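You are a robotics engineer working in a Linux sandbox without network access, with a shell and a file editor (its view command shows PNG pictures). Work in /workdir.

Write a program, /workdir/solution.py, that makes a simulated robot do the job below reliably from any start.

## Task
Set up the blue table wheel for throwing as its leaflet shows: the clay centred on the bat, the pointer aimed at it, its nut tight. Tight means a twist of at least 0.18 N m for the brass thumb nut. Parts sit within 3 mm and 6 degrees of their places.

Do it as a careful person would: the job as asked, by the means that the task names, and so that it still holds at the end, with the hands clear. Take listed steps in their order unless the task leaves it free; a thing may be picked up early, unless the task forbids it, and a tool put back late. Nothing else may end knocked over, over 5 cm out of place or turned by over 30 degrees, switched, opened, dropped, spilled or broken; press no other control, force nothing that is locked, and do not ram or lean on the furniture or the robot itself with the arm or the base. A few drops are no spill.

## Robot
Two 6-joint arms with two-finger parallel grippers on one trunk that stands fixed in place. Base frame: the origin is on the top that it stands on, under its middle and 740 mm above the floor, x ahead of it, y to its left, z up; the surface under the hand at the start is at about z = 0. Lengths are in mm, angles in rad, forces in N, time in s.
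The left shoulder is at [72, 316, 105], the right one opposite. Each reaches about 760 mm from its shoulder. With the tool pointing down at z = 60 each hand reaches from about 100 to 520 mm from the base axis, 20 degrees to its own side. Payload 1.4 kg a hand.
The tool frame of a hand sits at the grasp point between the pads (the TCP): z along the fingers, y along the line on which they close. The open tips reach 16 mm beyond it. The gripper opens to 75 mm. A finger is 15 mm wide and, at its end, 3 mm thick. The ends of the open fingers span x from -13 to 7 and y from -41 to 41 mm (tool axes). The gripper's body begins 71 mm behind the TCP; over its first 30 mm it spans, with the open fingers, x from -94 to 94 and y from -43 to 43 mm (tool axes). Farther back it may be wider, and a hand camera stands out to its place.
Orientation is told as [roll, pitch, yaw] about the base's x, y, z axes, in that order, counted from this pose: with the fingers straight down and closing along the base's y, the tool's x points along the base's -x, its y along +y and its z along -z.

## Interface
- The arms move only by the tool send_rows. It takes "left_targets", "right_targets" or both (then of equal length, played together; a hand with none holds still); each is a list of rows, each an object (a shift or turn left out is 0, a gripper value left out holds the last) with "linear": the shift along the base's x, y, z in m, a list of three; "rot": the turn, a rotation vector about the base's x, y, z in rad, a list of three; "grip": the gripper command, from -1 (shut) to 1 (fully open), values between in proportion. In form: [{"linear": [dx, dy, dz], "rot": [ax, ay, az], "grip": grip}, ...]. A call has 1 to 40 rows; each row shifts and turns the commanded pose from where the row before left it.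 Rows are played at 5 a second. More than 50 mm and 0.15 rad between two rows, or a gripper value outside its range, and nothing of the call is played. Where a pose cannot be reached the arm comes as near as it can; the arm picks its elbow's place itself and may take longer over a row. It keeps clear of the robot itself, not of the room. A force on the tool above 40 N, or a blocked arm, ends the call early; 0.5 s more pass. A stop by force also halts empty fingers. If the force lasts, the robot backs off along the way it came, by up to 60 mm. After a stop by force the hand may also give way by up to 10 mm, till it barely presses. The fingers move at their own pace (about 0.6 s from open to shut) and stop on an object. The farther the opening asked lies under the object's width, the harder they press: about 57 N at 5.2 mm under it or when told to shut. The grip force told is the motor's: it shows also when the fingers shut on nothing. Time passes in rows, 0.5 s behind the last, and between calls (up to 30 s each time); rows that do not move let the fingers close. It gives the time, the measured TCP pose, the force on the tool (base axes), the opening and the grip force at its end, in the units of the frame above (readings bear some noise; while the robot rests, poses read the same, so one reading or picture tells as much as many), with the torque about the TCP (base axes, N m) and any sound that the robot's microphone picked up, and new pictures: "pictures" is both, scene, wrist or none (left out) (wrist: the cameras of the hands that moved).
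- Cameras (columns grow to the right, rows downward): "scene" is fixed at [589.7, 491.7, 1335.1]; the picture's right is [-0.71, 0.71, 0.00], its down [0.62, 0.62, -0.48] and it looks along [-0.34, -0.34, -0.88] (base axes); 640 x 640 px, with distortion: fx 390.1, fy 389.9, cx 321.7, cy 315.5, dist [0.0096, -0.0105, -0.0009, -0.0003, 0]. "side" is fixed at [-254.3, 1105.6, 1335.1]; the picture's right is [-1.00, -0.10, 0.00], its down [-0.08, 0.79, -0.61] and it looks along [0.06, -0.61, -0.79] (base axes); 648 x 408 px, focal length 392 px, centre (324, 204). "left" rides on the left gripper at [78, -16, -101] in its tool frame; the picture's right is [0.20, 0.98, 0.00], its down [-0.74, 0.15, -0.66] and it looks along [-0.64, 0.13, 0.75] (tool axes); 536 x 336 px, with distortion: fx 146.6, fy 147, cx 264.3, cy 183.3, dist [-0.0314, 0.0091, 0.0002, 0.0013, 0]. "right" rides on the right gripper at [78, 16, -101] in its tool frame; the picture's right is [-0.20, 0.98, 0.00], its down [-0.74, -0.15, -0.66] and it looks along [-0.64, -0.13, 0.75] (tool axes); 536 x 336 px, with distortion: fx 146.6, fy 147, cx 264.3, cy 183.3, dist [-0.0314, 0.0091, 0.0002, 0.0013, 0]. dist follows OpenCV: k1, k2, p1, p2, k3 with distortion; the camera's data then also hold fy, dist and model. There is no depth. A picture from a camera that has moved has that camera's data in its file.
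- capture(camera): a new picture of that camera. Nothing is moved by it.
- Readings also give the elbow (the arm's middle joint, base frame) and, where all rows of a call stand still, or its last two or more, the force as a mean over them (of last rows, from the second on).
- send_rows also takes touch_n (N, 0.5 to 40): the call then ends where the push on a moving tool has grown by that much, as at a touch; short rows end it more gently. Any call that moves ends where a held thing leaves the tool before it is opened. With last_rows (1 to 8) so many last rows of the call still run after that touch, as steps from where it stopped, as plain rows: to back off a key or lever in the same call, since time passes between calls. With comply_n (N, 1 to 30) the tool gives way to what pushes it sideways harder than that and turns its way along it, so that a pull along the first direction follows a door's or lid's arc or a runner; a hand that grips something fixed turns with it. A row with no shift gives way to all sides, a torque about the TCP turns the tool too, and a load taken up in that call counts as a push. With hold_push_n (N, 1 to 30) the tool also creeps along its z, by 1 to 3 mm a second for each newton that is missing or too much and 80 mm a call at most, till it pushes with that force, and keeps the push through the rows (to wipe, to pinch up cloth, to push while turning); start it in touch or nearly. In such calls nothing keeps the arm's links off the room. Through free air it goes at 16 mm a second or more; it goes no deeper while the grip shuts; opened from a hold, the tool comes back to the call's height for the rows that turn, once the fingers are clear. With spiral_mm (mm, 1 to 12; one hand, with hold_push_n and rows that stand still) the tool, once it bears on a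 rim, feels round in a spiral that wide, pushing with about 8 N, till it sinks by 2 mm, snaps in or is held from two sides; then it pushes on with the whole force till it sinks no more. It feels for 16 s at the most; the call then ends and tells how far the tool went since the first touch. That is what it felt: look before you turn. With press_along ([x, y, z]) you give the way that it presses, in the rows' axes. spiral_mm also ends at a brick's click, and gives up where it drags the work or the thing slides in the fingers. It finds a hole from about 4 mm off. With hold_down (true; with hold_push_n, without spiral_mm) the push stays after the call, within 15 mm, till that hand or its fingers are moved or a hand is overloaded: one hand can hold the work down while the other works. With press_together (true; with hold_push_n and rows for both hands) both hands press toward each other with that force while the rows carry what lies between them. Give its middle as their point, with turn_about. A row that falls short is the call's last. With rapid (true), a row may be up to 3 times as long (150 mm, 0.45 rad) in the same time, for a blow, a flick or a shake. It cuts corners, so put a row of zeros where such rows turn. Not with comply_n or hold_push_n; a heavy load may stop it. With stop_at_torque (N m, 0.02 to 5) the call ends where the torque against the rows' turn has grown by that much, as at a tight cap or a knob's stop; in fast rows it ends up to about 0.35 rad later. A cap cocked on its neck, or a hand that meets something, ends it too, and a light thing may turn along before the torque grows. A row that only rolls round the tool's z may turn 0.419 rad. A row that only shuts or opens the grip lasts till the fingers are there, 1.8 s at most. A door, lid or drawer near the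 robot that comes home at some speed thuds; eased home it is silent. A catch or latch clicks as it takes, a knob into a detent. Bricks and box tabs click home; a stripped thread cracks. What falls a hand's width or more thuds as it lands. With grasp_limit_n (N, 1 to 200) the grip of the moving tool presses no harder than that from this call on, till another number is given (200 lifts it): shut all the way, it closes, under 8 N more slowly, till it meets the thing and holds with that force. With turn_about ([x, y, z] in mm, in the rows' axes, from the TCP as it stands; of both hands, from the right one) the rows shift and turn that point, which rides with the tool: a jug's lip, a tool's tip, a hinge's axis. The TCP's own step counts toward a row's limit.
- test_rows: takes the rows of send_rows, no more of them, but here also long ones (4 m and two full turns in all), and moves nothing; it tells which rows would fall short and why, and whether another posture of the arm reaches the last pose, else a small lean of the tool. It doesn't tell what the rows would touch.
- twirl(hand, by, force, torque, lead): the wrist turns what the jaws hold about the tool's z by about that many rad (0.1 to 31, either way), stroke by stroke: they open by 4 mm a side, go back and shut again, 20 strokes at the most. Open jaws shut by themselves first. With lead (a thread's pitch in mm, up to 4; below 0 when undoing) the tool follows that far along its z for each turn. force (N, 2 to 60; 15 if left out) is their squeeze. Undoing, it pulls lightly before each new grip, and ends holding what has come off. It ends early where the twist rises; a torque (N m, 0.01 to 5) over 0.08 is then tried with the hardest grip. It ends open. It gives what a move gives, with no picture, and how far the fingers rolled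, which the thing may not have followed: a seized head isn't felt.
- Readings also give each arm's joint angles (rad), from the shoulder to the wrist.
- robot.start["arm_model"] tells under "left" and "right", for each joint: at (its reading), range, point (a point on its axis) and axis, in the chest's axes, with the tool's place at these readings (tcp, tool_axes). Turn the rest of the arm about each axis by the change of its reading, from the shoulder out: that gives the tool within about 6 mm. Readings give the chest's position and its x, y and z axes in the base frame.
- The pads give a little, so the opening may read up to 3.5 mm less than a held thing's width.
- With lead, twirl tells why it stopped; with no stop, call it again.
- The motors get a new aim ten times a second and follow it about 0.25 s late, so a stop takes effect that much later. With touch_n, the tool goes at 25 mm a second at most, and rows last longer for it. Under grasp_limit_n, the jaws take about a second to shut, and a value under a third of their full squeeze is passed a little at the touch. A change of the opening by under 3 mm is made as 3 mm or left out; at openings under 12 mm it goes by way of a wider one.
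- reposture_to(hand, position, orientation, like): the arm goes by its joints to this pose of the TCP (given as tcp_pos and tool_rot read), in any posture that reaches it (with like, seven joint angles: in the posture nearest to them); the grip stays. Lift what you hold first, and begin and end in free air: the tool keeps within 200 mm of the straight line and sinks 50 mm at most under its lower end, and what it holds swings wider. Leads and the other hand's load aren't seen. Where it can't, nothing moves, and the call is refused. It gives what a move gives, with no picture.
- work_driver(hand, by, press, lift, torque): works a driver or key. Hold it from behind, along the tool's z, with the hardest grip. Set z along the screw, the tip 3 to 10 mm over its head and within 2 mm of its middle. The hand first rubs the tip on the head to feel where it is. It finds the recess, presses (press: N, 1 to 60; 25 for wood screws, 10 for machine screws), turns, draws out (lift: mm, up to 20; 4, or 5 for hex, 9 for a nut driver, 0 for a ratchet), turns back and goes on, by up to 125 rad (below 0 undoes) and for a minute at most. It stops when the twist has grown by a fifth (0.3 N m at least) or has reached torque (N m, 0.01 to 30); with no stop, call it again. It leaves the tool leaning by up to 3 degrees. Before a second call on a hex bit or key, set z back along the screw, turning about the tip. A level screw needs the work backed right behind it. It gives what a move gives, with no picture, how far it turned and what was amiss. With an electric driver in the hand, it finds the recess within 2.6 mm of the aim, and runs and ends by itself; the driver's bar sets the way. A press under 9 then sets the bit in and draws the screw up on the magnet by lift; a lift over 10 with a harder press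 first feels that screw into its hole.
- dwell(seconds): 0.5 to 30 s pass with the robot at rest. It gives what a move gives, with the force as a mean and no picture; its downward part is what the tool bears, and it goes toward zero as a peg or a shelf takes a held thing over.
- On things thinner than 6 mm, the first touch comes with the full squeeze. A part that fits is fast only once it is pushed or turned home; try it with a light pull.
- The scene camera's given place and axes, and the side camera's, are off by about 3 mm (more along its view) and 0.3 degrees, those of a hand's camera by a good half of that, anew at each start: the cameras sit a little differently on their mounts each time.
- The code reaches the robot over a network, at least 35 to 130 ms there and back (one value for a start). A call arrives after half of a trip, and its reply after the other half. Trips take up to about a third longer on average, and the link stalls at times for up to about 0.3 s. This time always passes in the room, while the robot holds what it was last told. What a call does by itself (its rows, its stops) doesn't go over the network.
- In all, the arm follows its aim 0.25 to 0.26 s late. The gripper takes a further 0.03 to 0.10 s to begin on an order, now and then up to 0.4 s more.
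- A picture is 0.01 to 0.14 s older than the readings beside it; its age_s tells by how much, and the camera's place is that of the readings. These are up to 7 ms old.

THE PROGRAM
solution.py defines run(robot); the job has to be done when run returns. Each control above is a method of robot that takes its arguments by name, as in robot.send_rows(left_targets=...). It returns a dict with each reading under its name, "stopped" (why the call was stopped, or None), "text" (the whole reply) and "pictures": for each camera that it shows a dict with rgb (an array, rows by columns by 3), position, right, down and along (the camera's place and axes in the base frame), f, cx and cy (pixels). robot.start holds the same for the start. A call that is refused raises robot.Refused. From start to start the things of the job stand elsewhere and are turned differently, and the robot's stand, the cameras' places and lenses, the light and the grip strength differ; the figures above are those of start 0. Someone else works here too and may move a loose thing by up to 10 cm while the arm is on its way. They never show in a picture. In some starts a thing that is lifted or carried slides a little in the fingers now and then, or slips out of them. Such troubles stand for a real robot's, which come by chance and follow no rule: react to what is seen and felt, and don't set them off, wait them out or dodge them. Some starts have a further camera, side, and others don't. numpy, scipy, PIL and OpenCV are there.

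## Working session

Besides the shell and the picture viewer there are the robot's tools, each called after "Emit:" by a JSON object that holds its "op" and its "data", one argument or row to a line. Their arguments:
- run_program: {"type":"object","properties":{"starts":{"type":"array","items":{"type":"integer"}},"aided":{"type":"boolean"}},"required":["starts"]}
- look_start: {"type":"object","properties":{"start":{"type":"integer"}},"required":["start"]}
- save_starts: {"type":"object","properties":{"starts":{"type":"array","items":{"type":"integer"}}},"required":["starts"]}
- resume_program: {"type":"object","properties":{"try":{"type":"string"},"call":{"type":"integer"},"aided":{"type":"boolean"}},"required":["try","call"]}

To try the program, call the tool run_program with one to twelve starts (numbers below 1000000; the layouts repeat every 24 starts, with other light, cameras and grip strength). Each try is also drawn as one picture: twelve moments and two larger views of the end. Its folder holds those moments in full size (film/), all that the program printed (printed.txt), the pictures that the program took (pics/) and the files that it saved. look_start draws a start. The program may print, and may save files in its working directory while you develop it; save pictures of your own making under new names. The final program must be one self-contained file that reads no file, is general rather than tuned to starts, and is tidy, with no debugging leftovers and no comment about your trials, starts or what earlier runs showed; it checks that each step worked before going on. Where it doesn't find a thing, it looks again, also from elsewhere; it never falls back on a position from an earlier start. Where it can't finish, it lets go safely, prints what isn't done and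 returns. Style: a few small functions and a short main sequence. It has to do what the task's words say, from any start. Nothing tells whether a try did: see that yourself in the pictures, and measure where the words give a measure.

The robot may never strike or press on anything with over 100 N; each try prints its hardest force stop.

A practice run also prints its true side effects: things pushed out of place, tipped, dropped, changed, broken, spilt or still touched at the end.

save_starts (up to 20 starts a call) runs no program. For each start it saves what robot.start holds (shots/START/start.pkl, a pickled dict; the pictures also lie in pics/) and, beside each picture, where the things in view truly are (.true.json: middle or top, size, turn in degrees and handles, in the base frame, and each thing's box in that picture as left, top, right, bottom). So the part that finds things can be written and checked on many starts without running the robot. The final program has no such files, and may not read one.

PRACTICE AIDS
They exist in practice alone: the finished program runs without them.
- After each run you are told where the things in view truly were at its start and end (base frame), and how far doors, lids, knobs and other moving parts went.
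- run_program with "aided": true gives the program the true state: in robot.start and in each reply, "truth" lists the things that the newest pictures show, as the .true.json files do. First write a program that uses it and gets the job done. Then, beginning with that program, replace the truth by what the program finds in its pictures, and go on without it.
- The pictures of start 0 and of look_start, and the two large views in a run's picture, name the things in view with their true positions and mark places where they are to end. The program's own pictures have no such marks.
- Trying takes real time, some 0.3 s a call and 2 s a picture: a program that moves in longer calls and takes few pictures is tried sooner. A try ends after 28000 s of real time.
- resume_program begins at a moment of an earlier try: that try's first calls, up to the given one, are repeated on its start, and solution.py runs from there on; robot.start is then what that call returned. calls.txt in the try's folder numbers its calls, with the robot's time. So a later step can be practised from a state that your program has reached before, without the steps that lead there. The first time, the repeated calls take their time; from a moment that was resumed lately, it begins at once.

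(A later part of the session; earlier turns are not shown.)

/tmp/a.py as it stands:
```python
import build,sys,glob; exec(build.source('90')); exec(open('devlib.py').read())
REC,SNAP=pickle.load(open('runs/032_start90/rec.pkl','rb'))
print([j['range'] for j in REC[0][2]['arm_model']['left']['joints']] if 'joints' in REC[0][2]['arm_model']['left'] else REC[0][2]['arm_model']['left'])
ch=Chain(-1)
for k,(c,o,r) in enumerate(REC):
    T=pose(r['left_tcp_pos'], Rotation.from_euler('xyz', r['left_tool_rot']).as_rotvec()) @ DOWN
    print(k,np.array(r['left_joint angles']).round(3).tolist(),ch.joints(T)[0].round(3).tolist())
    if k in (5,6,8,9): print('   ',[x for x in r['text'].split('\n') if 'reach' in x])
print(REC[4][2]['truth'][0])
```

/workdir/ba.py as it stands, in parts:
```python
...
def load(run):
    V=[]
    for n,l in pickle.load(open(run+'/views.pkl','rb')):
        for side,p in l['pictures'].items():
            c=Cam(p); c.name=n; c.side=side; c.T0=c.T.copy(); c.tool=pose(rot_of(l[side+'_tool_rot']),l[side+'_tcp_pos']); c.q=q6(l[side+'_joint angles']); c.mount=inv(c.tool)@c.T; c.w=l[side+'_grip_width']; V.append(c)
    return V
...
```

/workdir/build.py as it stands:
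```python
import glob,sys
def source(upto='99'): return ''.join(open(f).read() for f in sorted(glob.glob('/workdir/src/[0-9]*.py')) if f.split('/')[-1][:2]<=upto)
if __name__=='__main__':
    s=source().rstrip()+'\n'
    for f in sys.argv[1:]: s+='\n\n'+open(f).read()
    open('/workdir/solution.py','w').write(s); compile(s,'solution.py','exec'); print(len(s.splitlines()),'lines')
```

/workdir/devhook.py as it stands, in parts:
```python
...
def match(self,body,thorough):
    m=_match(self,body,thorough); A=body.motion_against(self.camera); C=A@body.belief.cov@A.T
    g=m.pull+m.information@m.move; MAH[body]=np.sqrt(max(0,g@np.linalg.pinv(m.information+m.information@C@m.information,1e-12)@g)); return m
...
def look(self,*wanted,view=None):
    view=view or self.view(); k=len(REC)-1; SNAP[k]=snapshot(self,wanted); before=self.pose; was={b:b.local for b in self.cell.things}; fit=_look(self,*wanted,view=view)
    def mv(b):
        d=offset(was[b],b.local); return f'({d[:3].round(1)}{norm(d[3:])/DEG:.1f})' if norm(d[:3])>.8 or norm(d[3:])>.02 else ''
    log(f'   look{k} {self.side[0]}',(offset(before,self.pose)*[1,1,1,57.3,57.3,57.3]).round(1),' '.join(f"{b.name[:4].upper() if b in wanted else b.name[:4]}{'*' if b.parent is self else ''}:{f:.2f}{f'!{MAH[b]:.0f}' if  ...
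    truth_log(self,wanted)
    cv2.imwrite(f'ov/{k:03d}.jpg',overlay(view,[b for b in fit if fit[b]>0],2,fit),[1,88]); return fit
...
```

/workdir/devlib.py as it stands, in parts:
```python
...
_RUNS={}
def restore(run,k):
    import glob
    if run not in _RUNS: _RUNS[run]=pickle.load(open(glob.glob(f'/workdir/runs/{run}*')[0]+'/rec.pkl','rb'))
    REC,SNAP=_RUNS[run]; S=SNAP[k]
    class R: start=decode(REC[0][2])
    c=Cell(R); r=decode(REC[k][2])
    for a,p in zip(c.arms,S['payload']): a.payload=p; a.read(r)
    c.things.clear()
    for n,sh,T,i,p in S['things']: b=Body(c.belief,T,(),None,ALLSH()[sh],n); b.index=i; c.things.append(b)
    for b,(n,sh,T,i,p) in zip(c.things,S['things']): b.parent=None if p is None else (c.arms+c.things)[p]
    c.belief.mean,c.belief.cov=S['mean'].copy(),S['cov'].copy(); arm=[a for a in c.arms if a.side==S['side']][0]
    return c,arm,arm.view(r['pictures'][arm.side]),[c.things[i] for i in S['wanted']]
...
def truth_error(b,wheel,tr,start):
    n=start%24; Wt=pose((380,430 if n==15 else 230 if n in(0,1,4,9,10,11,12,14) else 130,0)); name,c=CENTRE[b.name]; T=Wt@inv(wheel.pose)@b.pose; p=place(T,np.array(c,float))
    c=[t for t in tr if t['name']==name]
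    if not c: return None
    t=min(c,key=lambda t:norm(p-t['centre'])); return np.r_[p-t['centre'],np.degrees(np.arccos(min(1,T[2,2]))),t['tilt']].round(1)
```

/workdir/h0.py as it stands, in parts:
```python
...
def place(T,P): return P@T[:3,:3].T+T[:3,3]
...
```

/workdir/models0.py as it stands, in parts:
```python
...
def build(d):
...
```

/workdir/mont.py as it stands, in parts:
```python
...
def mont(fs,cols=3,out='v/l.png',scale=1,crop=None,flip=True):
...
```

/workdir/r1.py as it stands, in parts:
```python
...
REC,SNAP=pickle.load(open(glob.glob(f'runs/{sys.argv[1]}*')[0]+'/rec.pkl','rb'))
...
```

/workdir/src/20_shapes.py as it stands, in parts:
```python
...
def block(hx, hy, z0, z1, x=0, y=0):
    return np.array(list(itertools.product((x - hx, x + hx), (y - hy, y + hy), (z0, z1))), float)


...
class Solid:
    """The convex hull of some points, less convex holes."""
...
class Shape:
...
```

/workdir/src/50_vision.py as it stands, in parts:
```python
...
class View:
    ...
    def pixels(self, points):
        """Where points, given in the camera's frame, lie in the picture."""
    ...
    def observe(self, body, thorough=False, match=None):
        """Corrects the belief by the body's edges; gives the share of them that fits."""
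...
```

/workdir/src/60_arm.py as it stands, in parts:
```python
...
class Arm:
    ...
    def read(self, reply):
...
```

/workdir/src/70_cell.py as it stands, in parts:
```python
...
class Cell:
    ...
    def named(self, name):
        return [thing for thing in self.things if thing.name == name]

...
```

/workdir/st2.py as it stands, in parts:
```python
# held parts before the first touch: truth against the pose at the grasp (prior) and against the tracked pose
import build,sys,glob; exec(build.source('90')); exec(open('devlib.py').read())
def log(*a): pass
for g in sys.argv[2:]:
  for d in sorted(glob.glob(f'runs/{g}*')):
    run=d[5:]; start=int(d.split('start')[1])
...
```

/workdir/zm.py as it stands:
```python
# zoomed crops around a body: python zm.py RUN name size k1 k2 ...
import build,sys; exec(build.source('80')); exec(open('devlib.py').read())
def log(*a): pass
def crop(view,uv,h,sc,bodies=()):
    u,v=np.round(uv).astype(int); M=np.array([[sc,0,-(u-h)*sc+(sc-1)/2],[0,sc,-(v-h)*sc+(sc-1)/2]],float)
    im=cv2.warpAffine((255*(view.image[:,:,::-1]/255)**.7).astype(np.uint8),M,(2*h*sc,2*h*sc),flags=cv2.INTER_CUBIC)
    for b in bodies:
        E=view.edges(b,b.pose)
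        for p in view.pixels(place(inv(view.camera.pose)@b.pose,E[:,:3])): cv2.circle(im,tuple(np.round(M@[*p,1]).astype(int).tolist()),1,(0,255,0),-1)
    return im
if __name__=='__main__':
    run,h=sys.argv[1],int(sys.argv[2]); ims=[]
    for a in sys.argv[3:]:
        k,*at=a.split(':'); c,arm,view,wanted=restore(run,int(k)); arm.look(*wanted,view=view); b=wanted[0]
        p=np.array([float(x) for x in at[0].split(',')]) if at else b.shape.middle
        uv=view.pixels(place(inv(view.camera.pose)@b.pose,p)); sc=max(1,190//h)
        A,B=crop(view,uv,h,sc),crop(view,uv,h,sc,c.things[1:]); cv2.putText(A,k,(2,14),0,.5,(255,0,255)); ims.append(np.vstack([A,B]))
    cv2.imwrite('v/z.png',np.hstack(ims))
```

```bash
cd /workdir && mv /tmp/a.py a1.py && python a1.py; grep -B3 "out of reach" runs/032_start87/log.txt | sed -E 's/ +/ /g' | cut -c1-250;  grep  "out of reach" runs/032_start77/log.txt | sed -E 's/ +/ /g' | cut -c1-100
```

```text
{'at': [0.00349, 0.4283, 0.0, 1.36136, 1.34443, 1.568, 0.00942], 'range': [[-2.58309, 3.01942], [-1.53589, 2.05949], [0.0, 0.0], [0.03491, 3.05433], [-1.53589, 1.53589], [0.03491, 3.10669], [-2.05949, 2.05949]], 'point': [[60.0, 300.0, -40.9], [80.0, 299.9, 0.0], [80.0, 299.9, 0.0], [189.6, 299.5, 240.2], [441.8, 298.6, 245.5], [481.9, 298.5, 171.8], [442.6, 298.6, 136.2]], 'axis': [[0.0, 0.0, -1.0], [0.0035, 1.0, 0.0], [0.0, 0.0, 0.0], [0.0035, 1.0, 0.0], [0.0035, 1.0, 0.0], [1.0, -0.0035, 0.0073], [-0.0073, 0.0028, 1.0]], 'slides': [False, False, False, False, False, False, False], 'tcp': [399.6, 297.9, 4.9], 'tool_axes': [[-1.0, -0.0059, -0.0073], [-0.0059, 1.0, -0.0028], [0.0073, -0.0028, -1.0]]}
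0 [0.003, 0.428, 0.0, 1.361, 1.344, 1.567, 0.009] [0.003, 0.428, 1.362, 1.344, 1.567, 0.008]
1 [0.002, 0.232, 0.0, 1.52, 1.384, 1.567, 0.007] [0.0, 0.231, 1.521, 1.383, 1.567, 0.005]
2 [0.002, 0.232, 0.0, 1.52, 1.384, 1.567, 0.007] [0.001, 0.231, 1.521, 1.383, 1.567, 0.006]
3 [-0.513, 0.0, 0.0, 1.244, 1.473, 1.576, 0.005] [-0.513, 0.0, 1.245, 1.472, 1.576, 0.006]
4 [-0.513, 0.0, 0.0, 1.244, 1.473, 1.576, 0.005] [-0.513, -0.0, 1.245, 1.472, 1.577, 0.007]
5 [0.005, 0.492, 0.0, 0.759, 1.414, 1.576, 0.016] [0.005, 0.493, 0.757, 1.416, 1.577, 0.016]
    []
6 [0.0, 0.471, 0.0, 0.819, 1.417, 1.571, 0.005] [-0.0, 0.47, 0.821, 1.416, 1.571, 0.004]
    ['left hand out of reach, approached as far as the arm can: row 2 (row 2: joint 4 at its end (1 is at the shoulder); short by 6.0 mm and 0.035 rad)']
7 [0.0, 0.471, 0.0, 0.819, 1.417, 1.571, 0.005] [-0.0, 0.47, 0.821, 1.416, 1.571, 0.004]
8 [0.017, 0.374, 0.0, 0.918, 1.429, 1.571, 0.002] [0.018, 0.372, 0.919, 1.429, 1.57, 0.002]
    ['left hand out of reach, approached as far as the arm can: row 4 (row 4: joint 4 at its end (1 is at the shoulder); short by 12.0 mm and 0.017 rad)']
9 [0.044, 0.243, 0.0, 1.052, 1.45, 1.573, 0.003] [0.045, 0.242, 1.054, 1.45, 1.573, 0.004]
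    ['left hand out of reach, approached as far as the arm can: row 4 (row 4: joint 4 at its end (1 is at the shoulder); short by 23.0 mm and 0.017 rad)']
10 [0.056, 0.134, 0.0, 1.159, 1.464, 1.569, 0.0] [0.055, 0.135, 1.156, 1.467, 1.568, -0.001]
11 [-0.297, 0.024, 0.0, 1.253, 1.477, 1.566, -0.023] [-0.297, 0.024, 1.254, 1.477, 1.565, -0.024]
12 [-0.396, 0.003, 0.0, 1.267, 1.478, 1.571, -0.003] [-0.396, 0.003, 1.267, 1.478, 1.571, -0.004]
13 [-0.396, 0.003, 0.0, 1.267, 1.477, 1.571, -0.003] [-0.396, 0.002, 1.267, 1.476, 1.571, -0.004]
{'name': 'splash pan half', 'centre': [321.0, 343.0, 20.0], 'size': [244.0, 121.0, 40.0], 'yaw': -2.0, 'tilt': 0, 'foot_top_z': [0.0, 40.0], 'handles': [[323.0, 400.0, 32.0]]}
 route 1.0 265.0
11 t25.2 l n27 at [318.6 418.8 265.5] want [ 76.6 336.4 -0.5] lag [ 0.6 -1.5 1.2] F [-1.1 -0.5 0. ] M [-0.02, 0.0, -0.02] w 74.9 0.2 
 route 1.0 264.0
12 t27.8 r n18 at [ 316.5 -183.2 209.7] want [-111.9 199.1 109.7] lag [ 55.2 -84.5 -54.6] F [-0.6 0.7 0.2] M [-0.02, -0.01, 0.03] w 74.9 0.0 ['right hand out of reach, approached as far as the arm can: row 10 (row 10: joint 4 at its end (1 is at the 
230 t401.2 r n2 at [364.8 71.5 137.8] want [-3.8 -2.1 2.9] lag [ 0.4 -0.8 -5. ] F [1.8 2.6 1.3] M [-
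231 t402.0 r n1 at [364.8 71.4 137.5] want [-0.6 0.7 3.2] lag [ 0.6 -0.8 -3.5] F [1. 1.6 1.2] M [0.0
232 t402.8 r n1 at [364.2 70.8 139.7] want [-0.5 0.6 2.9] lag [-0.1 -1.2 -0.7] F [-1.4 -2.6 -1.1] M 
234 t404.6 r n1 at [363.2 70.1 138.9] want [0.2 1.1 2.1] lag [-0.5 -1.2 -1.3] F [-1.2 -2.4 -0.4] M [
237 t407.9 r n1 at [362.8 69.5 137.2] want [ 0.4 2.1 -2.9] lag [-1.1 -3.1 0.7] F [2. 2.4 0. ] M [-0.
240 t410.3 r n1 at [361.8 69.2 134.5] want [1.2 2. 1.2] lag [-1.2 -2. -1.2] F [0.6 1.8 1.7] M [-0.03
247 t418.3 r n3 at [360.4 67.4 135.7] want [-0.1 -0.3 9.5] lag [-1.7 -1.7 -8.4] F [-0.1 0.3 -0.4] M 
252 t424.1 r n2 at [360.5 68.2 138.9] want [4.1 5.6 7.1] lag [-4. -4.7 -3.2] F [0.8 1.7 0.3] M [0.02
253 t424.9 r n1 at [360.5 67.9 138.4] want [2.7 3.3 2.2] lag [-2.7 -3.6 -2.7] F [ 0.6 0.7 -0.3] M [0
254 t425.8 r n1 at [361.4 68.4 138.3] want [2.2 3. 2.2] lag [-1.3 -2.5 -2.3] F [-1.2 -1. -0.5] M [0.
255 t426.6 r n1 at [361.4 68.4 138.3] want [1.7 2.7 2.2] lag [-1.7 -2.7 -2.2] F [-1. -1.8 -0.2] M [0
256 t427.3 r n1 at [361. 68.6 138.3] want [1.4 2.2 1.8] lag [-1.8 -2. -1.8] F [-2.2 -3.9 -1. ] M [0.
259 t430.8 r n2 at [361.1 69. 136.7] want [ 2.2 4.9 -3.1] lag [-3.1 -4.1 0.7] F [0.8 0.8 1.4] M [0.0
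260 t431.7 r n1 at [361. 68.4 134.5] want [ 2. 2.8 -0.5] lag [-2.1 -3.4 -1.8] F [3.8 2.2 2. ] M [0.0
269 t441.0 r n3 at [362.9 68.9 135.5] want [ 0. -0.3 11.6] lag [ -0.8 -1.3 -10.5] F [1.4 3.7 1.7] M 
274 t451.2 r n4 at [362.4 68.4 140.6] want [ 0.4 -0.6 31.6] lag [ -0.8 0.3 -25. ] F [-2.2 -1.5 -1.6]
572 t1187.5 l n1 at [317.3 139.5 155.1] want [ 0.2 -0.1 1.5] lag [-0.2 0.1 -1.5] F [-0.6 0.7 -2.1] M
594 t1216.3 l n1 at [316.5 136.7 153.3] want [ 2.2 -1.2 4.3] lag [-2.5 0.7 -4.4] F [ 0.4 -0.2 -1.8] 
595 t1217.0 l n1 at [316.3 137.4 152.7] want [ 1.7 -0.5 3.1] lag [-1.9 1.2 -3.7] F [-1.3 1.1 -2. ] M
596 t1217.8 l n1 at [316.1 136.9 152.6] want [ 1.6 -0.8 3. ] lag [-1.8 0.3 -3.1] F [-0.2 -0.7 -1.7] 
597 t1218.6 l n1 at [316. 137. 152.1] want [ 1.7 -0.5 3.1] lag [-1.8 0.6 -3.6] F [ 0.6 -0.3 -2.3] M 
598 t1219.4 l n1 at [316. 137.2 150.9] want [ 1.5 -0.5 2.8] lag [-1.5 0.7 -4. ] F [-0.9 0.3 -3.1] M 
611 t1233.2 l n3 at [319.3 133.9 143.9] want [ 0.1 0.1 10.9] lag [ 0.2 0. -10.5] F [-0.5 1.8 -0.9] M
719 t1476.7 l n1 at [319.7 131. 154.6] want [0.8 0.2 1.8] lag [-1. -0.1 -1.7] F [ 0.7 -1.1 -0.5] M [
721 t1478.2 l n1 at [319.7 131. 154.6] want [0.8 0.1 1.5] lag [-0.8 -0.1 -1.5] F [ 0.3 0.7 -0.8] M [
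727 t1483.8 l n1 at [321. 131. 150.2] want [-0.1 0.1 1.6] lag [ 0. -0. -1.7] F [1.4 0.6 0.4] M [-0.0
734 t1492.7 l n2 at [321.5 129.8 140.4] want [ 1.2 -1.4 9.5] lag [-1.2 1.1 -9.5] F [ 0.4 -0.5 4.6] M
735 t1493.5 l n2 {'touch_n': 7} at [321.1 129.6 140.1] want [ 1.1 -1.1 -1.3] lag [-1.5 0.9 1. ] F [-
738 t1497.0 l n5 at [321.5 130. 140.6] want [ 0.1 0.1 16.3] lag [ -0. 0.1 -16. ] F [ 0.2 -0.9 2.4] M
743 t1502.3 l n6 at [321.4 130. 140.4] want [ 1.8 -0.7 25.4] lag [ -1.8 0.7 -25.4] F [ 1. -0.2 1.4] 
744 t1503.1 l n4 at [321.4 130. 140.4] want [ 1.3 -0.5 17.7] lag [ -1.3 0.5 -17.7] F [ 0.9 -0.1 2. ]
745 t1503.9 l n4 at [321.1 129.5 140.2] want [ 1.1 -0.4 15.2] lag [ -1.3 -0.1 -15.4] F [ 1. -1. 3.9]
746 t1504.7 l n4 at [321.1 129.5 140.2] want [ 1.2 -0.1 15.3] lag [ -1.2 0.1 -15.3] F [ 1.9 -1.1 4.1
747 t1505.5 l n3 at [321. 129.6 140. ] want [ 1. -0.1 12.8] lag [ -1.1 0.2 -13. ] F [ 2.3 -0.8 4.5] 
750 t1508.5 l n5 at [321.3 130.2 139.7] want [ 2.2 -0.7 20.1] lag [ -1.9 1. -20.3] F [-1.1 0.6 2.4] 
751 t1509.3 l n3 at [320.7 130. 138.9] want [ 1.3 -0.7 14.2] lag [ -1.9 0.5 -15. ] F [ 1. -0.8 5.1] 
752 t1510.0 l n3 at [320.7 130. 138.9] want [ 1.5 -0.5 12.6] lag [ -1.5 0.5 -12.6] F [ 1.3 -0.8 4.3]
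753 t1510.8 l n3 at [320.4 130.2 138.2] want [ 1.5 -0.5 12.6] lag [ -1.8 0.7 -13.3] F [ 1.9 -1.6 6. 
754 t1511.6 l n3 at [320.3 130.2 138.1] want [ 1.4 -0.5 10.9] lag [ -1.5 0.5 -11. ] F [ 1.6 -1.4 4.9
757 t1514.9 l n2 {'touch_n': 5} at [320.5 129.7 138.1] want [ 1.9 -1.2 3.3] lag [-2. 0.9 -3.6] F [-0
760 t1518.2 l n2 at [320.5 129.7 138.2] want [ 0.1 -0.4 11.9] lag [ -0.2 0.3 -11.9] F [-0.9 0.8 5. ]
761 t1518.9 l n2 {'touch_n': 7} at [320.5 130.2 137.1] want [ 0.1 -0.4 -0.2] lag [-0.1 0.9 -0.8] F [
764 t1522.3 l n4 at [319.7 129.7 137.6] want [ 0.1 0.1 14.6] lag [ -0.6 -0.5 -14.2] F [ 2.2 -1.5 4.9
769 t1527.9 l n5 at [319.8 130. 136.8] want [ 1.4 -1.7 23.3] lag [ -1.6 1.7 -23.6] F [ 2.3 -1.6 6.4]
770 t1528.7 l n4 at [319.8 130. 136.7] want [ 1.1 -1.2 16.5] lag [ -1.1 1.2 -16.6] F [ 2.4 -1.2 6.3]
771 t1529.5 l n3 at [319.8 130. 136.7] want [ 1. -1. 14.2] lag [ -1. 1. -14.2] F [ 1.2 -1.7 6.6] M [
772 t1530.3 l n3 at [319.5 129.8 136.4] want [ 1. -1. 14.2] lag [ -1.2 0.8 -14.5] F [ 1.4 -0.7 6.2] 
773 t1531.0 l n3 at [319.5 129.8 136.4] want [ 0.9 -0.7 11.9] lag [ -0.9 0.7 -11.9] F [ 0.7 -1.9 6.5
776 t1534.3 l n4 at [319.7 130.5 136. ] want [ 1.6 -1.9 17.9] lag [ -1.7 2.5 -18.5] F [ 2.3 -1.2 7.7
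777 t1535.0 l n3 at [319.2 130. 135.3] want [ 1.2 -1.7 12.9] lag [ -1.7 1.2 -13.6] F [ 2.7 -1.2 9.3]
778 t1535.8 l n3 at [319.1 130. 135.3] want [ 1.4 -1.2 11.5] lag [ -1.5 1.2 -11.5] F [ 1.9 -0.6 9. ]
779 t1536.6 l n3 at [319.2 130. 134.1] want [ 1.4 -1.2 11.5] lag [ -1.3 1.2 -12.7] F [0. 0.1 7.5] M 
780 t1537.4 l n3 at [319.2 130. 134. ] want [ 1.1 -1. 10.2] lag [ -1.1 1. -10.3] F [ 1. -0.2 7. ] M 
783 t1540.8 l n2 {'touch_n': 5} at [318.9 130.1 133.8] want [-0.2 -1.4 -1.1] lag [-0.2 1.5 0.4] F [ 
786 t1544.3 l n4 at [318.7 129.9 133.8] want [ 0.1 0. 12.8] lag [ -0.4 -0.2 -12.7] F [ 3. -1.4 7.8] 
791 t1550.2 l n5 at [318.7 129.8 133.4] want [ 0.5 -1.4 23.2] lag [ -0.6 1.3 -23.2] F [ 3. -0.7 7.6]
792 t1551.0 l n4 at [318.8 130. 133.3] want [ 0.4 -0.9 16.2] lag [ -0.3 1.1 -16.3] F [ 2.7 -2.4 8.4]
793 t1551.8 l n3 at [318.7 130.1 132.8] want [ 0.3 -0.9 13.9] lag [ -0.3 0.9 -14.4] F [ 3. -1.2 10.8
794 t1552.6 l n3 at [318.8 130. 132.5] want [ 0.4 -0.9 14.3] lag [ -0.3 0.8 -14.6] F [0.1 0.8 9.1] M
795 t1553.3 l n3 at [318.8 130. 132.5] want [ 0.3 -0.7 12. ] lag [ -0.3 0.7 -12. ] F [-0.1 -0.2 8.4]
798 t1556.6 l n4 at [318.4 130.2 132.8] want [ 1. -2.2 17.3] lag [ -1.3 2.4 -17.5] F [ 3.6 -1.3 11.8
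799 t1557.4 l n3 at [318.9 130.6 133. ] want [ 0.9 -1.7 12.2] lag [ -0.4 2.1 -12. ] F [ 0.6 -0.4 9.9
800 t1558.2 l n3 at [318.6 130.2 132.8] want [ 0.5 -1.7 10.4] lag [ -0.8 1.3 -10.6] F [ 3.8 -1.1 12.
801 t1559.0 l n3 at [318.6 130.2 132.8] want [ 0.7 -1.4 10.5] lag [ -0.7 1.4 -10.5] F [ 1.8 -0.7 12.
802 t1559.7 l n2 at [318.5 130.4 132.6] want [ 0.6 -1.2 8.7] lag [-0.7 1.4 -8.9] F [ 3.9 -1.9 15.9] 
805 t1563.0 l n2 {'touch_n': 5} at [318.4 130.2 132.1] want [ 1.7 -2.8 0.6] lag [-1.8 3. -1.1] F [ 3
808 t1566.4 l n4 at [318.1 129.7 132.5] want [ 0.1 0. 12.7] lag [ -0.5 -0.3 -12.5] F [ 4. -1.3 13.3]
813 t1572.2 l n5 at [318.2 129.9 132.2] want [ 2.2 -2.3 24.5] lag [ -2.3 2.2 -24.6] F [ 5.3 -1.3 16.
814 t1572.9 l n4 at [318.1 129.9 132.3] want [ 1.6 -1.5 17.2] lag [ -1.7 1.5 -17.1] F [ 5.6 -0.4 16.
815 t1573.7 l n3 at [318.2 129.9 131.9] want [ 1.4 -1.3 14.7] lag [ -1.3 1.3 -15. ] F [ 3.9 -2.3 19.
816 t1574.5 l n4 at [318.1 130. 131.9] want [ 1.4 -1.3 14.9] lag [ -1.5 1.4 -14.9] F [ 4.1 -1.7 18.6
817 t1575.2 l n3 at [317.7 130.2 131.3] want [ 1.2 -1.1 12.4] lag [ -1.5 1.3 -13. ] F [ 5.2 -2.4 19.
820 t1578.5 l n4 at [317.9 130.3 131.4] want [ 2.1 -2.5 18.9] lag [ -2.4 2.7 -19.3] F [ 6. -2.5 19.5
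821 t1579.3 l n3 at [317.7 130.3 131.3] want [ 1.7 -1.9 13.5] lag [ -1.8 1.9 -13.6] F [ 4.6 -1.4 19.
822 t1580.1 l n3 at [317.2 130.7 130.5] want [ 1.5 -1.6 11.6] lag [ -2. 2. -12.4] F [ 5.3 -1.2 21.9]
823 t1580.9 l n3 at [317.2 130.7 130.5] want [ 1.8 -1.8 12.1] lag [ -1.8 1.8 -12.1] F [ 4.7 -1.4 20.
824 t1581.6 l n3 at [317.2 130.6 130.3] want [ 1.5 -1.5 10.1] lag [ -1.5 1.4 -10.2] F [ 3. -1.4 22.1
827 t1585.0 l n3 {'touch_n': 5} at [317.8 129.7 131.2] want [ 2.5 -3.1 1.7] lag [-2.7 2.7 -1.9] F [ 
830 t1588.7 l n4 at [317.9 130. 131.8] want [ 0.2 -0. 12.4] lag [ -0.3 0. -12. ] F [ 5.3 -1.1 20.3] 
```

```bash
cd /workdir && cat > st3.py <<'E'
# jumps of the thorough match for held parts: gain in support, truth error with and without
import build,sys,glob; exec(build.source('90')); exec(open('devlib.py').read())
def log(*a): pass
for g in sys.argv[1:]:
  for d in sorted(glob.glob(f'runs/{g}*')):
    run=d[5:]; start=int(d.split('start')[1]); _RUNS.clear(); _RUNS[run]=pickle.load(open(d+'/rec.pkl','rb')); REC,SNAP=_RUNS[run]
    for k,S in SNAP.items():
        if not any(S['things'][i][4] in(0,1) for i in S['wanted']) or (start==77 and 180<k<1000): continue
        c,arm,view,w=restore(run,k); p=[b for b in w if b.held][0]; W=c.named('wheel')[0]; tr=REC[k][2].get('truth')
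        for b in w[:w.index(p)]: view.observe(b,True)
        m,C=c.belief.mean.copy(),c.belief.cov.copy()
        a=view.match(p,False); view.observe(p,match=a); e0=truth_error(p,W,tr,start); T0=p.pose; c.belief.mean,c.belief.cov=m,C
        b=view.match(p,True); view.observe(p,match=b); e1=truth_error(p,W,tr,start)
        if b.fit!=a.fit: print(start,k,p.name,'own' if p.parent is arm else 'watch',f'fit {a.fit:.2f} {b.fit:.2f} sup {a.support:.0f} {b.support:.0f}',e0,e1,flush=True)
E
python st3.py 032_start77 032_start84 032_start85 > st3a.out 2>&1 & python st3.py 032_start86 032_start87 032_start91 032_start92 > st3b.out 2>&1; wait; cat st3a.out st3b.out | sed -E 's/ +/ /g'
```

```text
77 32 pan own fit 0.46 0.92 sup 157 318 [-1.8 0.9 0.6 2.1 1. ] [ 0.6 -0.2 0.6 0.8 1. ]
77 70 pan own fit 0.34 0.81 sup 115 255 [0.4 1.3 0.4 4.3 1. ] [-0.5 2.7 -1.6 0.9 1. ]
77 116 pin own fit 0.54 0.86 sup 11 15 [-1.6 -0.4 -2.8 0.4 1. ] [-1.2 -2.1 -1.8 5.2 1. ]
77 151 pin own fit 0.37 0.55 sup 7 7 [ 1.2 -1.7 1.9 0.6 1. ] [ 5.5 -0.3 7.9 4.5 1. ]
77 157 pin own fit 0.58 0.75 sup 8 9 [3.4 0.7 5.5 1.2 5. ] [4.7 1. 7.8 0.3 5. ]
77 166 pin watch fit 0.64 0.90 sup 9 10 [5.6 1. 9.5 0.1 5. ] [4.2 0.6 8.6 1.1 5. ]
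77 175 pin own fit 0.54 0.78 sup 7 10 [3.5 0.8 7.1 0.3 8. ] [5.1 1.2 9.5 2.2 8. ]
77 1117 nut own fit 0.60 0.79 sup 27 37 [ 0.1 -1.1 -0.3 0.2 0. ] [-0.9 -2.6 0.4 3.2 0. ]
77 1123 nut watch fit 0.45 0.71 sup 14 22 [-2.5 -1.4 1. 2.3 4. ] [-0.1 -0.8 1. 3.1 4. ]
84 56 pan own fit 0.57 0.86 sup 297 441 [-1.1 0.1 1.4 0.3 1. ] [-1.1 3.2 1.1 0.9 1. ]
84 86 head own fit 0.68 0.89 sup 209 275 [2.3 1.7 0.6 2.4 4. ] [2.3 1.3 0.5 4.6 4. ]
84 123 pin own fit 0.47 0.77 sup 1 5 [-0. -0.2 1. 0.5 1. ] [ 1. -0.2 2.4 1.6 1. ]
84 130 pin own fit 0.38 0.66 sup 6 11 [ 0.2 -0.1 2.1 3.7 4. ] [-0.1 -0. 1.2 2.9 4. ]
85 32 pan own fit 0.36 0.74 sup 124 260 [-0.7 1.2 0.5 1.9 1. ] [4.2 0.2 0.4 0.5 1. ]
85 60 pan own fit 0.56 0.77 sup 201 272 [-0.5 6.8 -2.2 4.4 5. ] [-0.9 5.4 -1.2 5.1 5. ]
85 248 bat own fit 0.29 0.78 sup 96 255 [0.8 0.1 1.7 0.5 5. ] [ 0.9 -0.1 -0.1 4.6 5. ]
85 407 nut own fit 0.62 0.87 sup 27 39 [-0.8 -1.2 1. 0.9 1. ] [-0.4 -1.2 0.8 4.6 1. ]
85 444 nut own fit 0.62 0.82 sup 20 36 [ 0.5 -1.1 0.3 1.7 3. ] [ 0.6 -1.2 0.5 2.3 3. ]
86 98 pan own fit 0.41 0.74 sup 195 340 [1.9 2.4 0.1 3.4 2. ] [-1.1 4.5 -1.8 1.9 2. ]
86 109 pan own fit 0.67 0.83 sup 322 402 [-0. -1.6 1.4 0.2 0. ] [-0.2 -2.4 1.3 0.5 0. ]
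87 126 pin own fit 0.58 0.73 sup 8 10 [0.1 0.1 0.2 0.4 0. ] [ 1.3 0.1 -0.5 5.6 0. ]
87 215 bat own fit 0.39 0.77 sup 161 306 [-0.7 -6. 1.5 1.2 1. ] [ 0.1 -1.7 0.9 0.8 1. ]
87 241 ball own fit 0.46 0.71 sup 27 43 [ 0.3 -0.9 -1. 0.5 0. ] [-1.4 -0.9 -0.1 0.3 0. ]
91 30 pan own fit 0.29 0.85 sup 96 287 [-4.9 1.3 -1.1 0.2 1. ] [ 0.2 -1.8 -0.4 0.7 1. ]
91 57 pan own fit 0.46 0.78 sup 190 309 [-0.3 -3.4 0.4 0.5 1. ] [-0. -2.4 1.2 1. 1. ]
92 30 pan own fit 0.52 0.91 sup 182 320 [-1.5 0.1 -2.2 3. 1. ] [-0.2 0.2 -0.2 0.6 1. ]
92 305 post watch fit 0.63 0.79 sup 13 19 [-0.9 -2.8 0.6 1.4 3. ] [ 0. -1.8 1. 2.3 3. ]
```

```bash
cd /workdir && cat h1.py mont.py; ls runs/032_start92/ov | grep h | tr '\n' ' '; python - <<'E'
from mont import *
fs=sorted(glob.glob('runs/032_start92/ov/h*.jpg'))
mont(fs[0:3]+fs[6:9]+fs[18:21],3,scale=.62)
E
```

```text
import build,sys,re; exec(build.source('90')); exec(open('devlib.py').read())
V='-v' in sys.argv
def log(*a):
    if V: print(*a)
def hunts(run):
    import glob
    ks=[]; fresh=False
    for l in open(glob.glob(f'runs/{run}*')[0]+'/log.txt'):
        if l.startswith('NOTE'): ks=[]; fresh='slipped' in l or 'where' in l or 'reached' in l
        if l.startswith(('PLAN','STEP')): ks=[]
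        m=re.match(r'\s+look(\d+)',l)
        if m: ks.append(int(m[1]))
        m=re.match(r'\s+HUNT (\w+) (\d+) \[([^\]]*)\] (\d+)',l)
        if m: yield m[1],ks[-int(m[2]):],np.array(m[3].split(),float),int(m[4])
def setup(run,name,ks):
    cell,arm,view,_=restore(run,ks[-1]); REC,SNAP=_RUNS[run]; views=[]; mean,cov=cell.belief.mean.copy(),cell.belief.cov.copy(); truth=[]
    for k in ks:
        r=decode(REC[k][2]); truth+=r.get('truth',[])
        for a in cell.arms: a.read(r)
        a=cell.arms[SNAP[k]['side']=='right']; cell.belief.mean,cell.belief.cov=mean.copy(),cov.copy(); views.append(a.view(r['pictures'][a.side])); views[-1].blank_known()
    return cell,Body(cell.belief,np.eye(4),np.ones(6),None,SHAPES['bare rack' if name=='rack' else name],name),views,truth
if __name__=='__main__':
    run=sys.argv[1]; pick=[int(a) for a in sys.argv[2:] if a.isdigit()]
    for i,(name,ks,point,reach) in enumerate(hunts(run)):
        if pick and i not in pick: continue
        cell,part,views,truth=setup(run,name,ks); t=time.time(); f=best_pose(cell,part,views,point,reach)
        print(i,name,len(ks),point,reach,round(f,2),show(part.pose),truth_error(part,cell.named('wheel')[0],truth,int(run.split('start')[1])),f'{time.time()-t:.0f}s',flush=True)
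        if V: cv2.imwrite('v/l.png',np.hstack([np.vstack([overlay(v,[part],1),np.uint8(v.image[:,:,::-1]*v.unexplained[:,:,None])]) for v in views[-3:]]))
import cv2,numpy as np,glob,sys
def mont(fs,cols=3,out='v/l.png',scale=1,crop=None,flip=True):
    ims=[]
    for f in fs:
        im=cv2.imread(f) if isinstance(f,str) else f
        if crop: im=im[crop[1]:crop[3],crop[0]:crop[2]]
        if flip: im=im[::-1,::-1]
        im=cv2.resize(np.ascontiguousarray(im),None,fx=scale,fy=scale,interpolation=cv2.INTER_CUBIC)
        if isinstance(f,str): cv2.putText(im,f.split('/')[-1][:-4],(3,14),0,0.5,(255,0,255),1)
        ims.append(im)
    h=max(i.shape[0] for i in ims); w=max(i.shape[1] for i in ims)
    ims=[cv2.copyMakeBorder(i,0,h-i.shape[0],0,w-i.shape[1],0) for i in ims]
    while len(ims)%cols: ims.append(ims[0]*0)
    cv2.imwrite(out,np.vstack([np.hstack(ims[i:i+cols]) for i in range(0,len(ims),cols)]))
def wrist(run): return [f for f in sorted(glob.glob(f'runs/{run}*/pics/*.png')) if ('left' in f or 'right' in f) and '/000_' not in f]
h407_0.jpg h407_1.jpg h407_2.jpg h412_2.jpg h412_3.jpg h412_4.jpg h420_0.jpg h420_1.jpg h420_2.jpg h425_2.jpg h425_3.jpg h425_4.jpg h436_0.jpg h436_1.jpg h436_2.jpg h440_2.jpg h440_3.jpg h440_4.jpg h448_0.jpg h448_1.jpg h448_2.jpg h453_2.jpg h453_3.jpg h453_4.jpg h461_0.jpg h461_1.jpg h461_2.jpg h467_2.jpg h467_3.jpg h467_4.jpg h474_0.jpg h474_1.jpg h474_2.jpg h478_2.jpg h478_3.jpg h478_4.jpg 
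```

View /workdir/v/l.png

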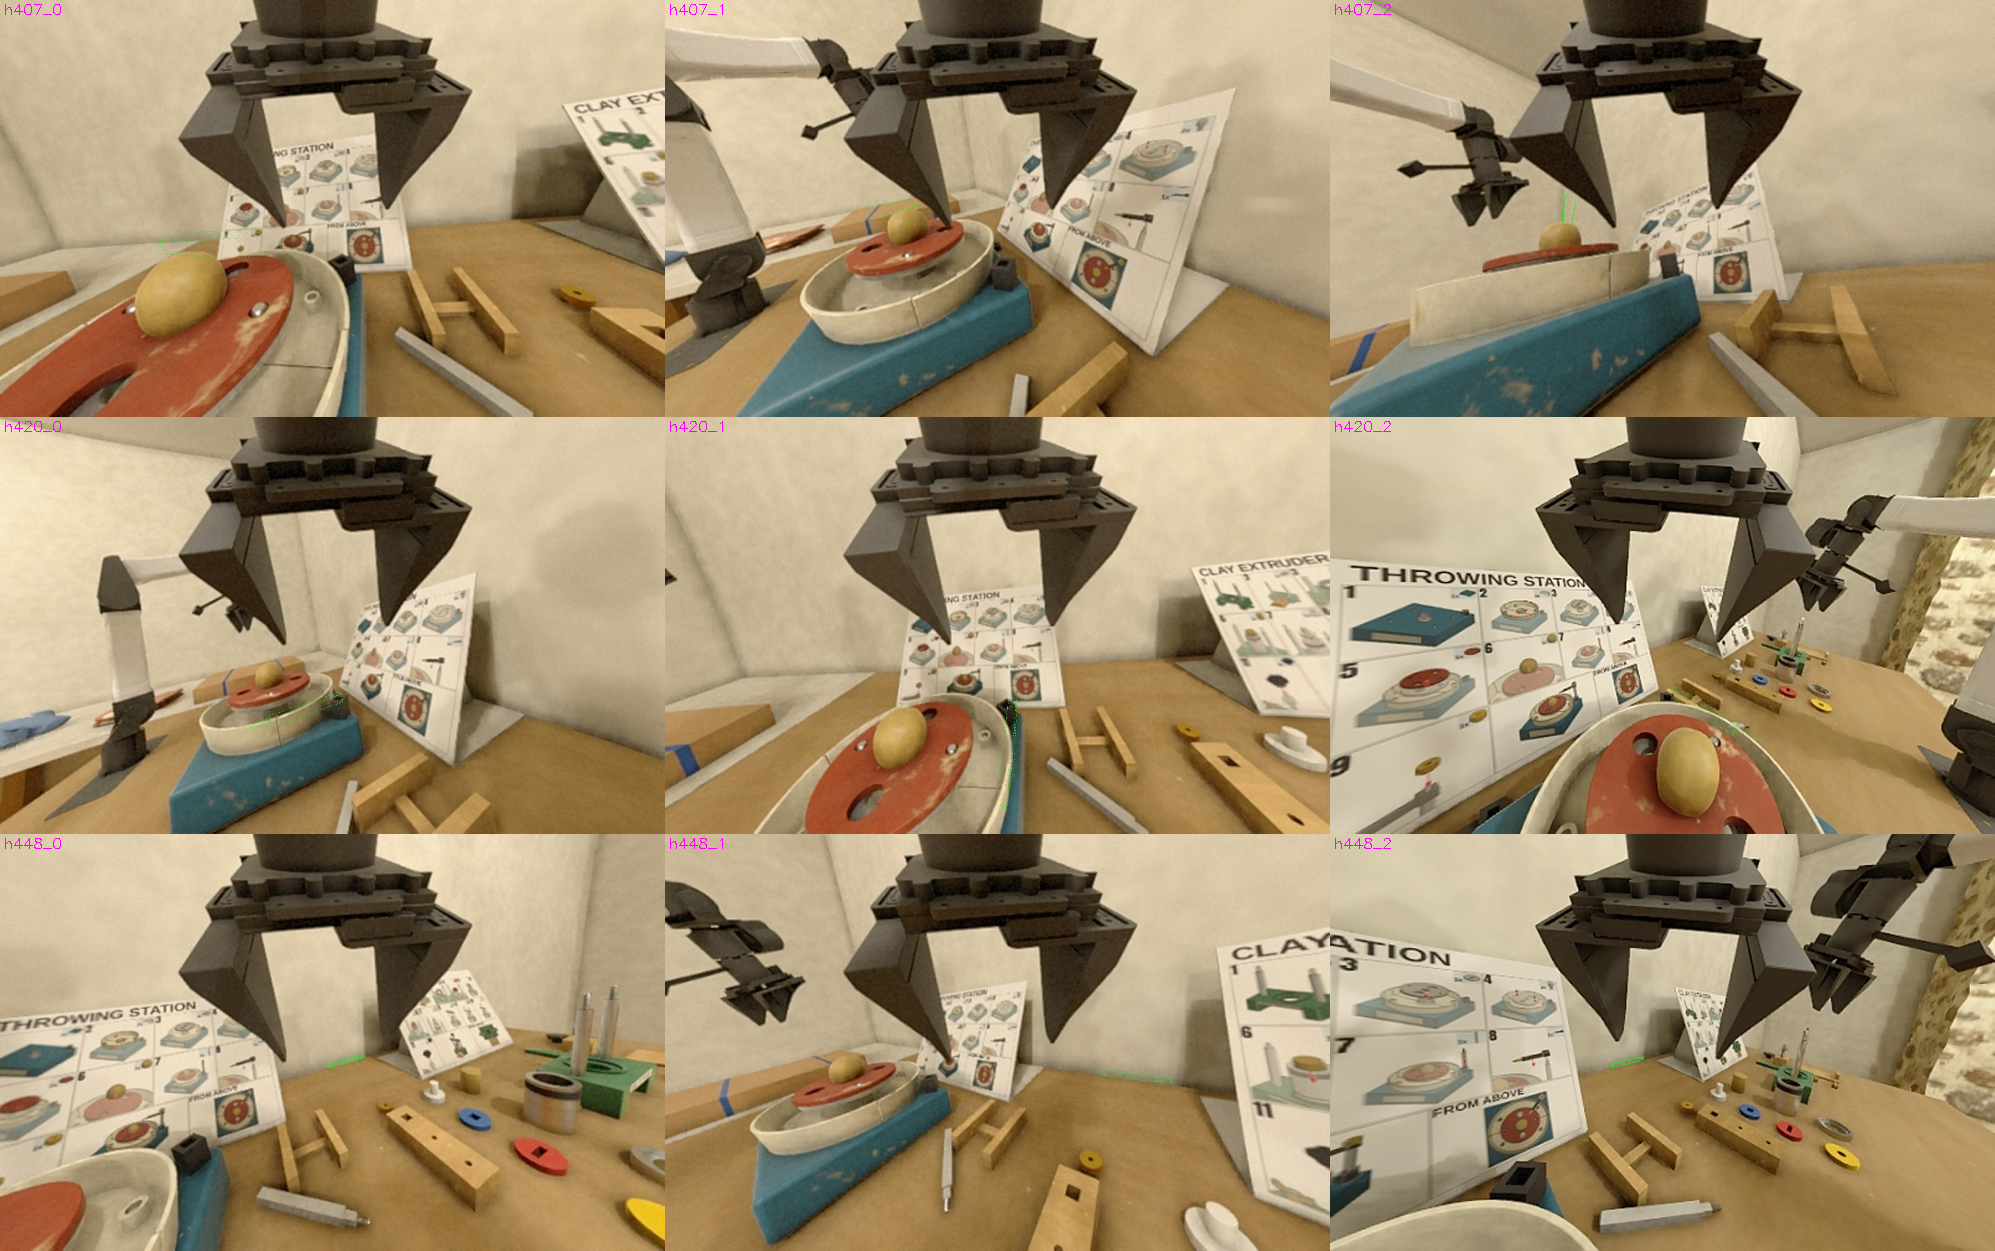

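```bash
cd /workdir && python h1.py 032_start92 0 2 6 -v 2>&1 | sed -E 's/ +/ /g'
```

```text
 try [363.2 38.4 169. -54.8 77.4 54.8] 83 0.4 True
 try [362.9 41.1 185.6 -62. 80.9 47.2] 102 0.57 True
 try [363.3 46.4 170.2 -54.7 77.4 54.7] 77 0.38 True
 try [361.3 48.1 185. -59.4 82.1 48.2] 99 0.54 True
 try [397.1 -1.1 83.6 -0.2 90. 0.4] 110 0.36 True
 try [403.3 6.1 4.5 0.9 92.7 3.1] 29 0.45 False
 try [416. 177.9 169.3 88.5 54.5 -88.5] 66 0.3 True
 try [412.5 172.7 160.2 77.7 44.7 -90. ] 88 0.36 True
 try [401.3 16.8 102. 6.6 89.8 -6.6] 101 0.38 True
 try [400.3 7.5 1.2 2.8 89. -0.5] 54 0.55 False
0 post 3 [483. 16. 0.] 50 0.57 [362.9 41.1 185.6 -62. 80.9 47.2] [-39.7 200. 170.1 98. 90. ] 9s
 try [ 491.4 -1.1 102. -127.2 0.3 127.2] 154 0.53 True
 try [ 493.6 -1.2 66.8 -123.5 -7.6 125.8] 126 0.57 True
 try [ 490.3 -0.4 102. -127.3 0.1 127.2] 146 0.5 True
 try [ 490.8 -3. 64.4 -123. -6.6 124.6] 138 0.59 False
 try [ 591.9 -207.3 33. -91.7 51.4 91.7] 47 0.19 True
 try [ 586. -199.3 -5.9 -63. 22.9 93.4] 47 0.24 False
 try [517.3 -47.9 33. 52.8 78.3 -52.8] 57 0.23 True
 try [513. -56.5 76.9 65.2 100.2 -36.6] 89 0.38 False
 try [374.8 126.6 160. 65.8 71.5 -65.8] 74 0.29 False
 try [363.3 115.6 110.8 49.7 61.3 -65.6] 91 0.43 True
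2 post 3 [483. 16. 0.] 110 0.53 [ 491.4 -1.1 102. -127.2 0.3 127.2] [-1.7 96.1 96.1 89.9 90. ] 11s
 try [465.8 -43.9 6. 97.1 45.9 -97. ] 305 0.85 False
 try [466. -44. 5.7 97.2 45.1 -96.6] 304 0.85 False
 try [465.4 -43.6 6. 97.1 45.9 -97. ] 306 0.85 False
 try [465.6 -43.5 6.5 97.4 45.2 -96.3] 304 0.85 False
 try [ 798.5 -370.5 6. -78.1 63.1 78.2] 63 0.41 True
 try [ 811.9 -366.2 -5.9 -69.7 69. 111.5] 71 0.51 False
 try [ 761.4 -370.8 6.3 -73.4 66.5 73.5] 70 0.44 True
 try [ 768. -367.5 13.4 -64.7 76. 105.6] 76 0.49 False
 try [ 796.5 -199.9 6. -124.6 5.7 124.6] 17 0.14 True
 try [ 791.8 -198. 13.1 100.2 -8.4 -148.3] 48 0.48 False
6 post 3 [ 483. -164. 0.] 90 0.44 [ 761.4 -370.8 6.3 -73.4 66.5 73.5] [ 337.4 -198.5 1.3 90.2 90. ] 10s
```

View /workdir/v/l.png

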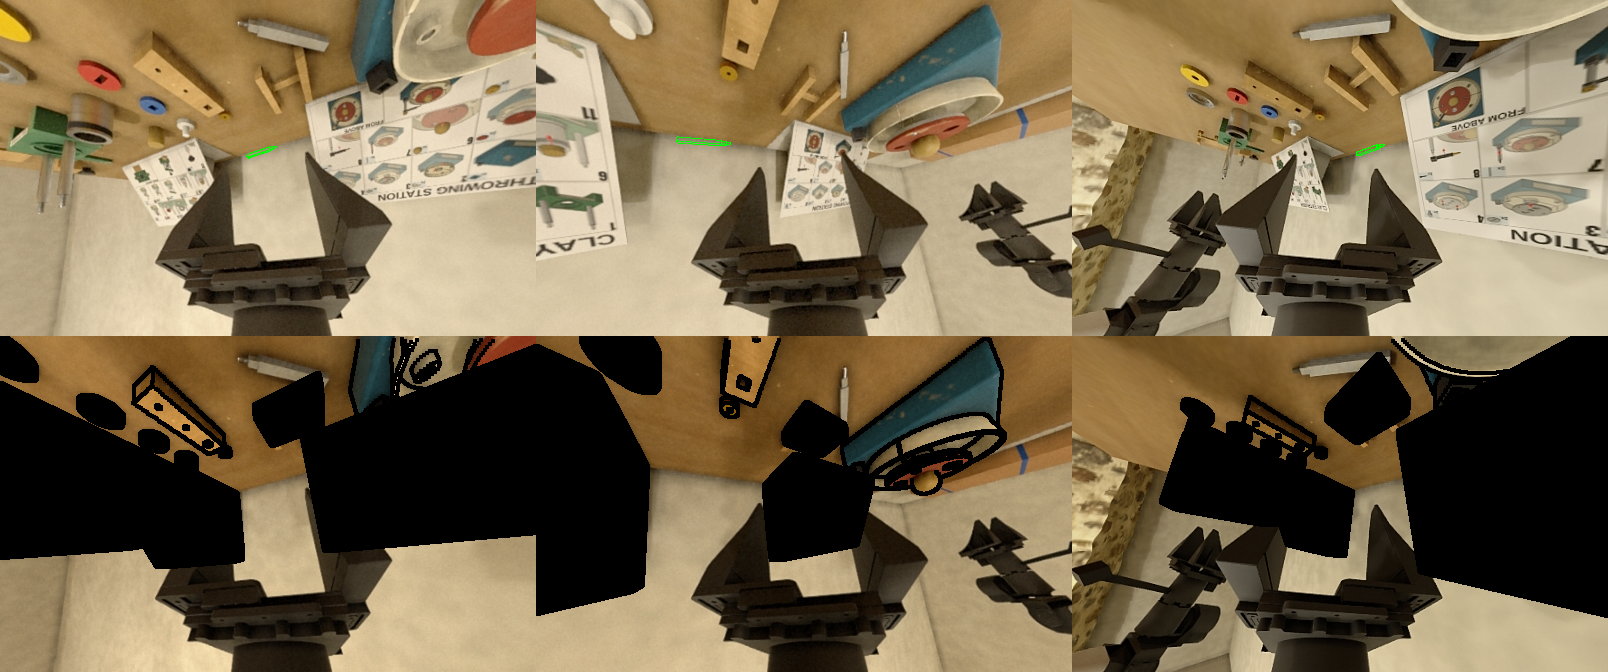

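```bash
cd /workdir && grep -h -o '{"name": "bat rest"[^}]*}' shots/*/pics/*.true.json | head -2; python - <<'E'
import json,glob
seen={}
for f in glob.glob('shots/*/pics/*.true.json'):
    for t in json.load(open(f))['things']:
        seen.setdefault(t['name'],[]).append((int(f.split('/')[1]),t))
for k,v in seen.items(): t=v[0][1]; print(k,sorted({n%24 for n,_ in v}) if len({n%24 for n,_ in v})<5 else '',t['centre'],t['size'],t['yaw'])
E
cat > a2.py <<'E'
import build,sys; exec(build.source('90')); exec(open('devlib.py').read())
def log(*a): pass
from zm import crop
ims=[]
H=Shape(*[Solid(block(55,5,-28,0,y=y)) for y in(30,-30)],Solid(block(5,25,-28,-18)))
for k in (402,406,443):
    while True:
        try: c,arm,view,w=restore('032_start92',k); break
        except KeyError: k+=1
    arm.look(view=view); r=c.named('rest')[0]; r.shape=H
    uv=view.pixels(place(inv(view.camera.pose)@r.pose,np.array([0,0,-14.]))); ims.append(np.vstack([crop(view,uv,70,4),crop(view,uv,70,4,[r])]))
cv2.imwrite('v/z.png',np.hstack(ims))
E
python a2.py
```

```text
{"name": "bat rest", "centre": [482.0, 199.0, 14.0], "size": [84.0, 110.0, 28.0], "yaw": -99.0, "tilt": 0, "foot_top_z": [0.0, 28.0]}
{"name": "bat rest", "centre": [482.0, 199.0, 14.0], "size": [84.0, 110.0, 28.0], "yaw": -99.0, "tilt": 0, "foot_top_z": [0.0, 28.0], "box": [534, 116, 586, 154]}
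splash pan half  [333.0, 362.0, 20.0] [244.0, 121.0, 40.0] 0.0
aluminium head  [285.0, -93.0, 10.0] [150.0, 150.0, 20.0] -84.0
small red bat  [498.0, -102.0, 33.0] [156.0, 156.0, 9.0] -90.0
stiff clay ball  [193.0, -249.0, 22.0] [52.0, 52.0, 44.0] -77.0
bat pin  [351.0, -238.0, 29.0] [12.0, 12.0, 22.0] -82.0
gauge post  [445.0, -225.0, 72.0] [12.0, 12.0, 136.0] -82.0
gauge pointer  [545.0, 324.0, 8.0] [111.0, 22.0, 15.0] -90.0
brass thumb nut  [587.0, -234.0, 7.0] [27.0, 27.0, 14.0] -84.0
pin rack  [401.0, -231.0, 15.0] [44.0, 140.0, 30.0] -82.0
blue bar die  [416.0, -370.0, 5.0] [45.0, 45.0, 10.0] -90.0
red strap die  [338.0, -370.0, 5.0] [45.0, 45.0, 10.0] -90.0
white piston  [495.0, -370.0, 19.0] [40.0, 40.0, 38.0] -90.0
table wheel  [380.0, 130.0, 56.0] [250.0, 250.0, 112.0] -90.0
banded barrel  [360.0, -460.0, 37.0] [55.0, 55.0, 73.0] -90.0
clay slug  [475.0, -355.0, 24.0] [37.0, 37.0, 48.0] -90.0
bat rest [15] [482.0, 199.0, 14.0] [84.0, 110.0, 28.0] -99.0
green yoke [15] [430.0, -475.0, 6.0] [152.0, 30.0, 12.0] 0.0
die ring [15] [265.0, -160.0, 7.0] [58.0, 58.0, 13.0] -90.0
```

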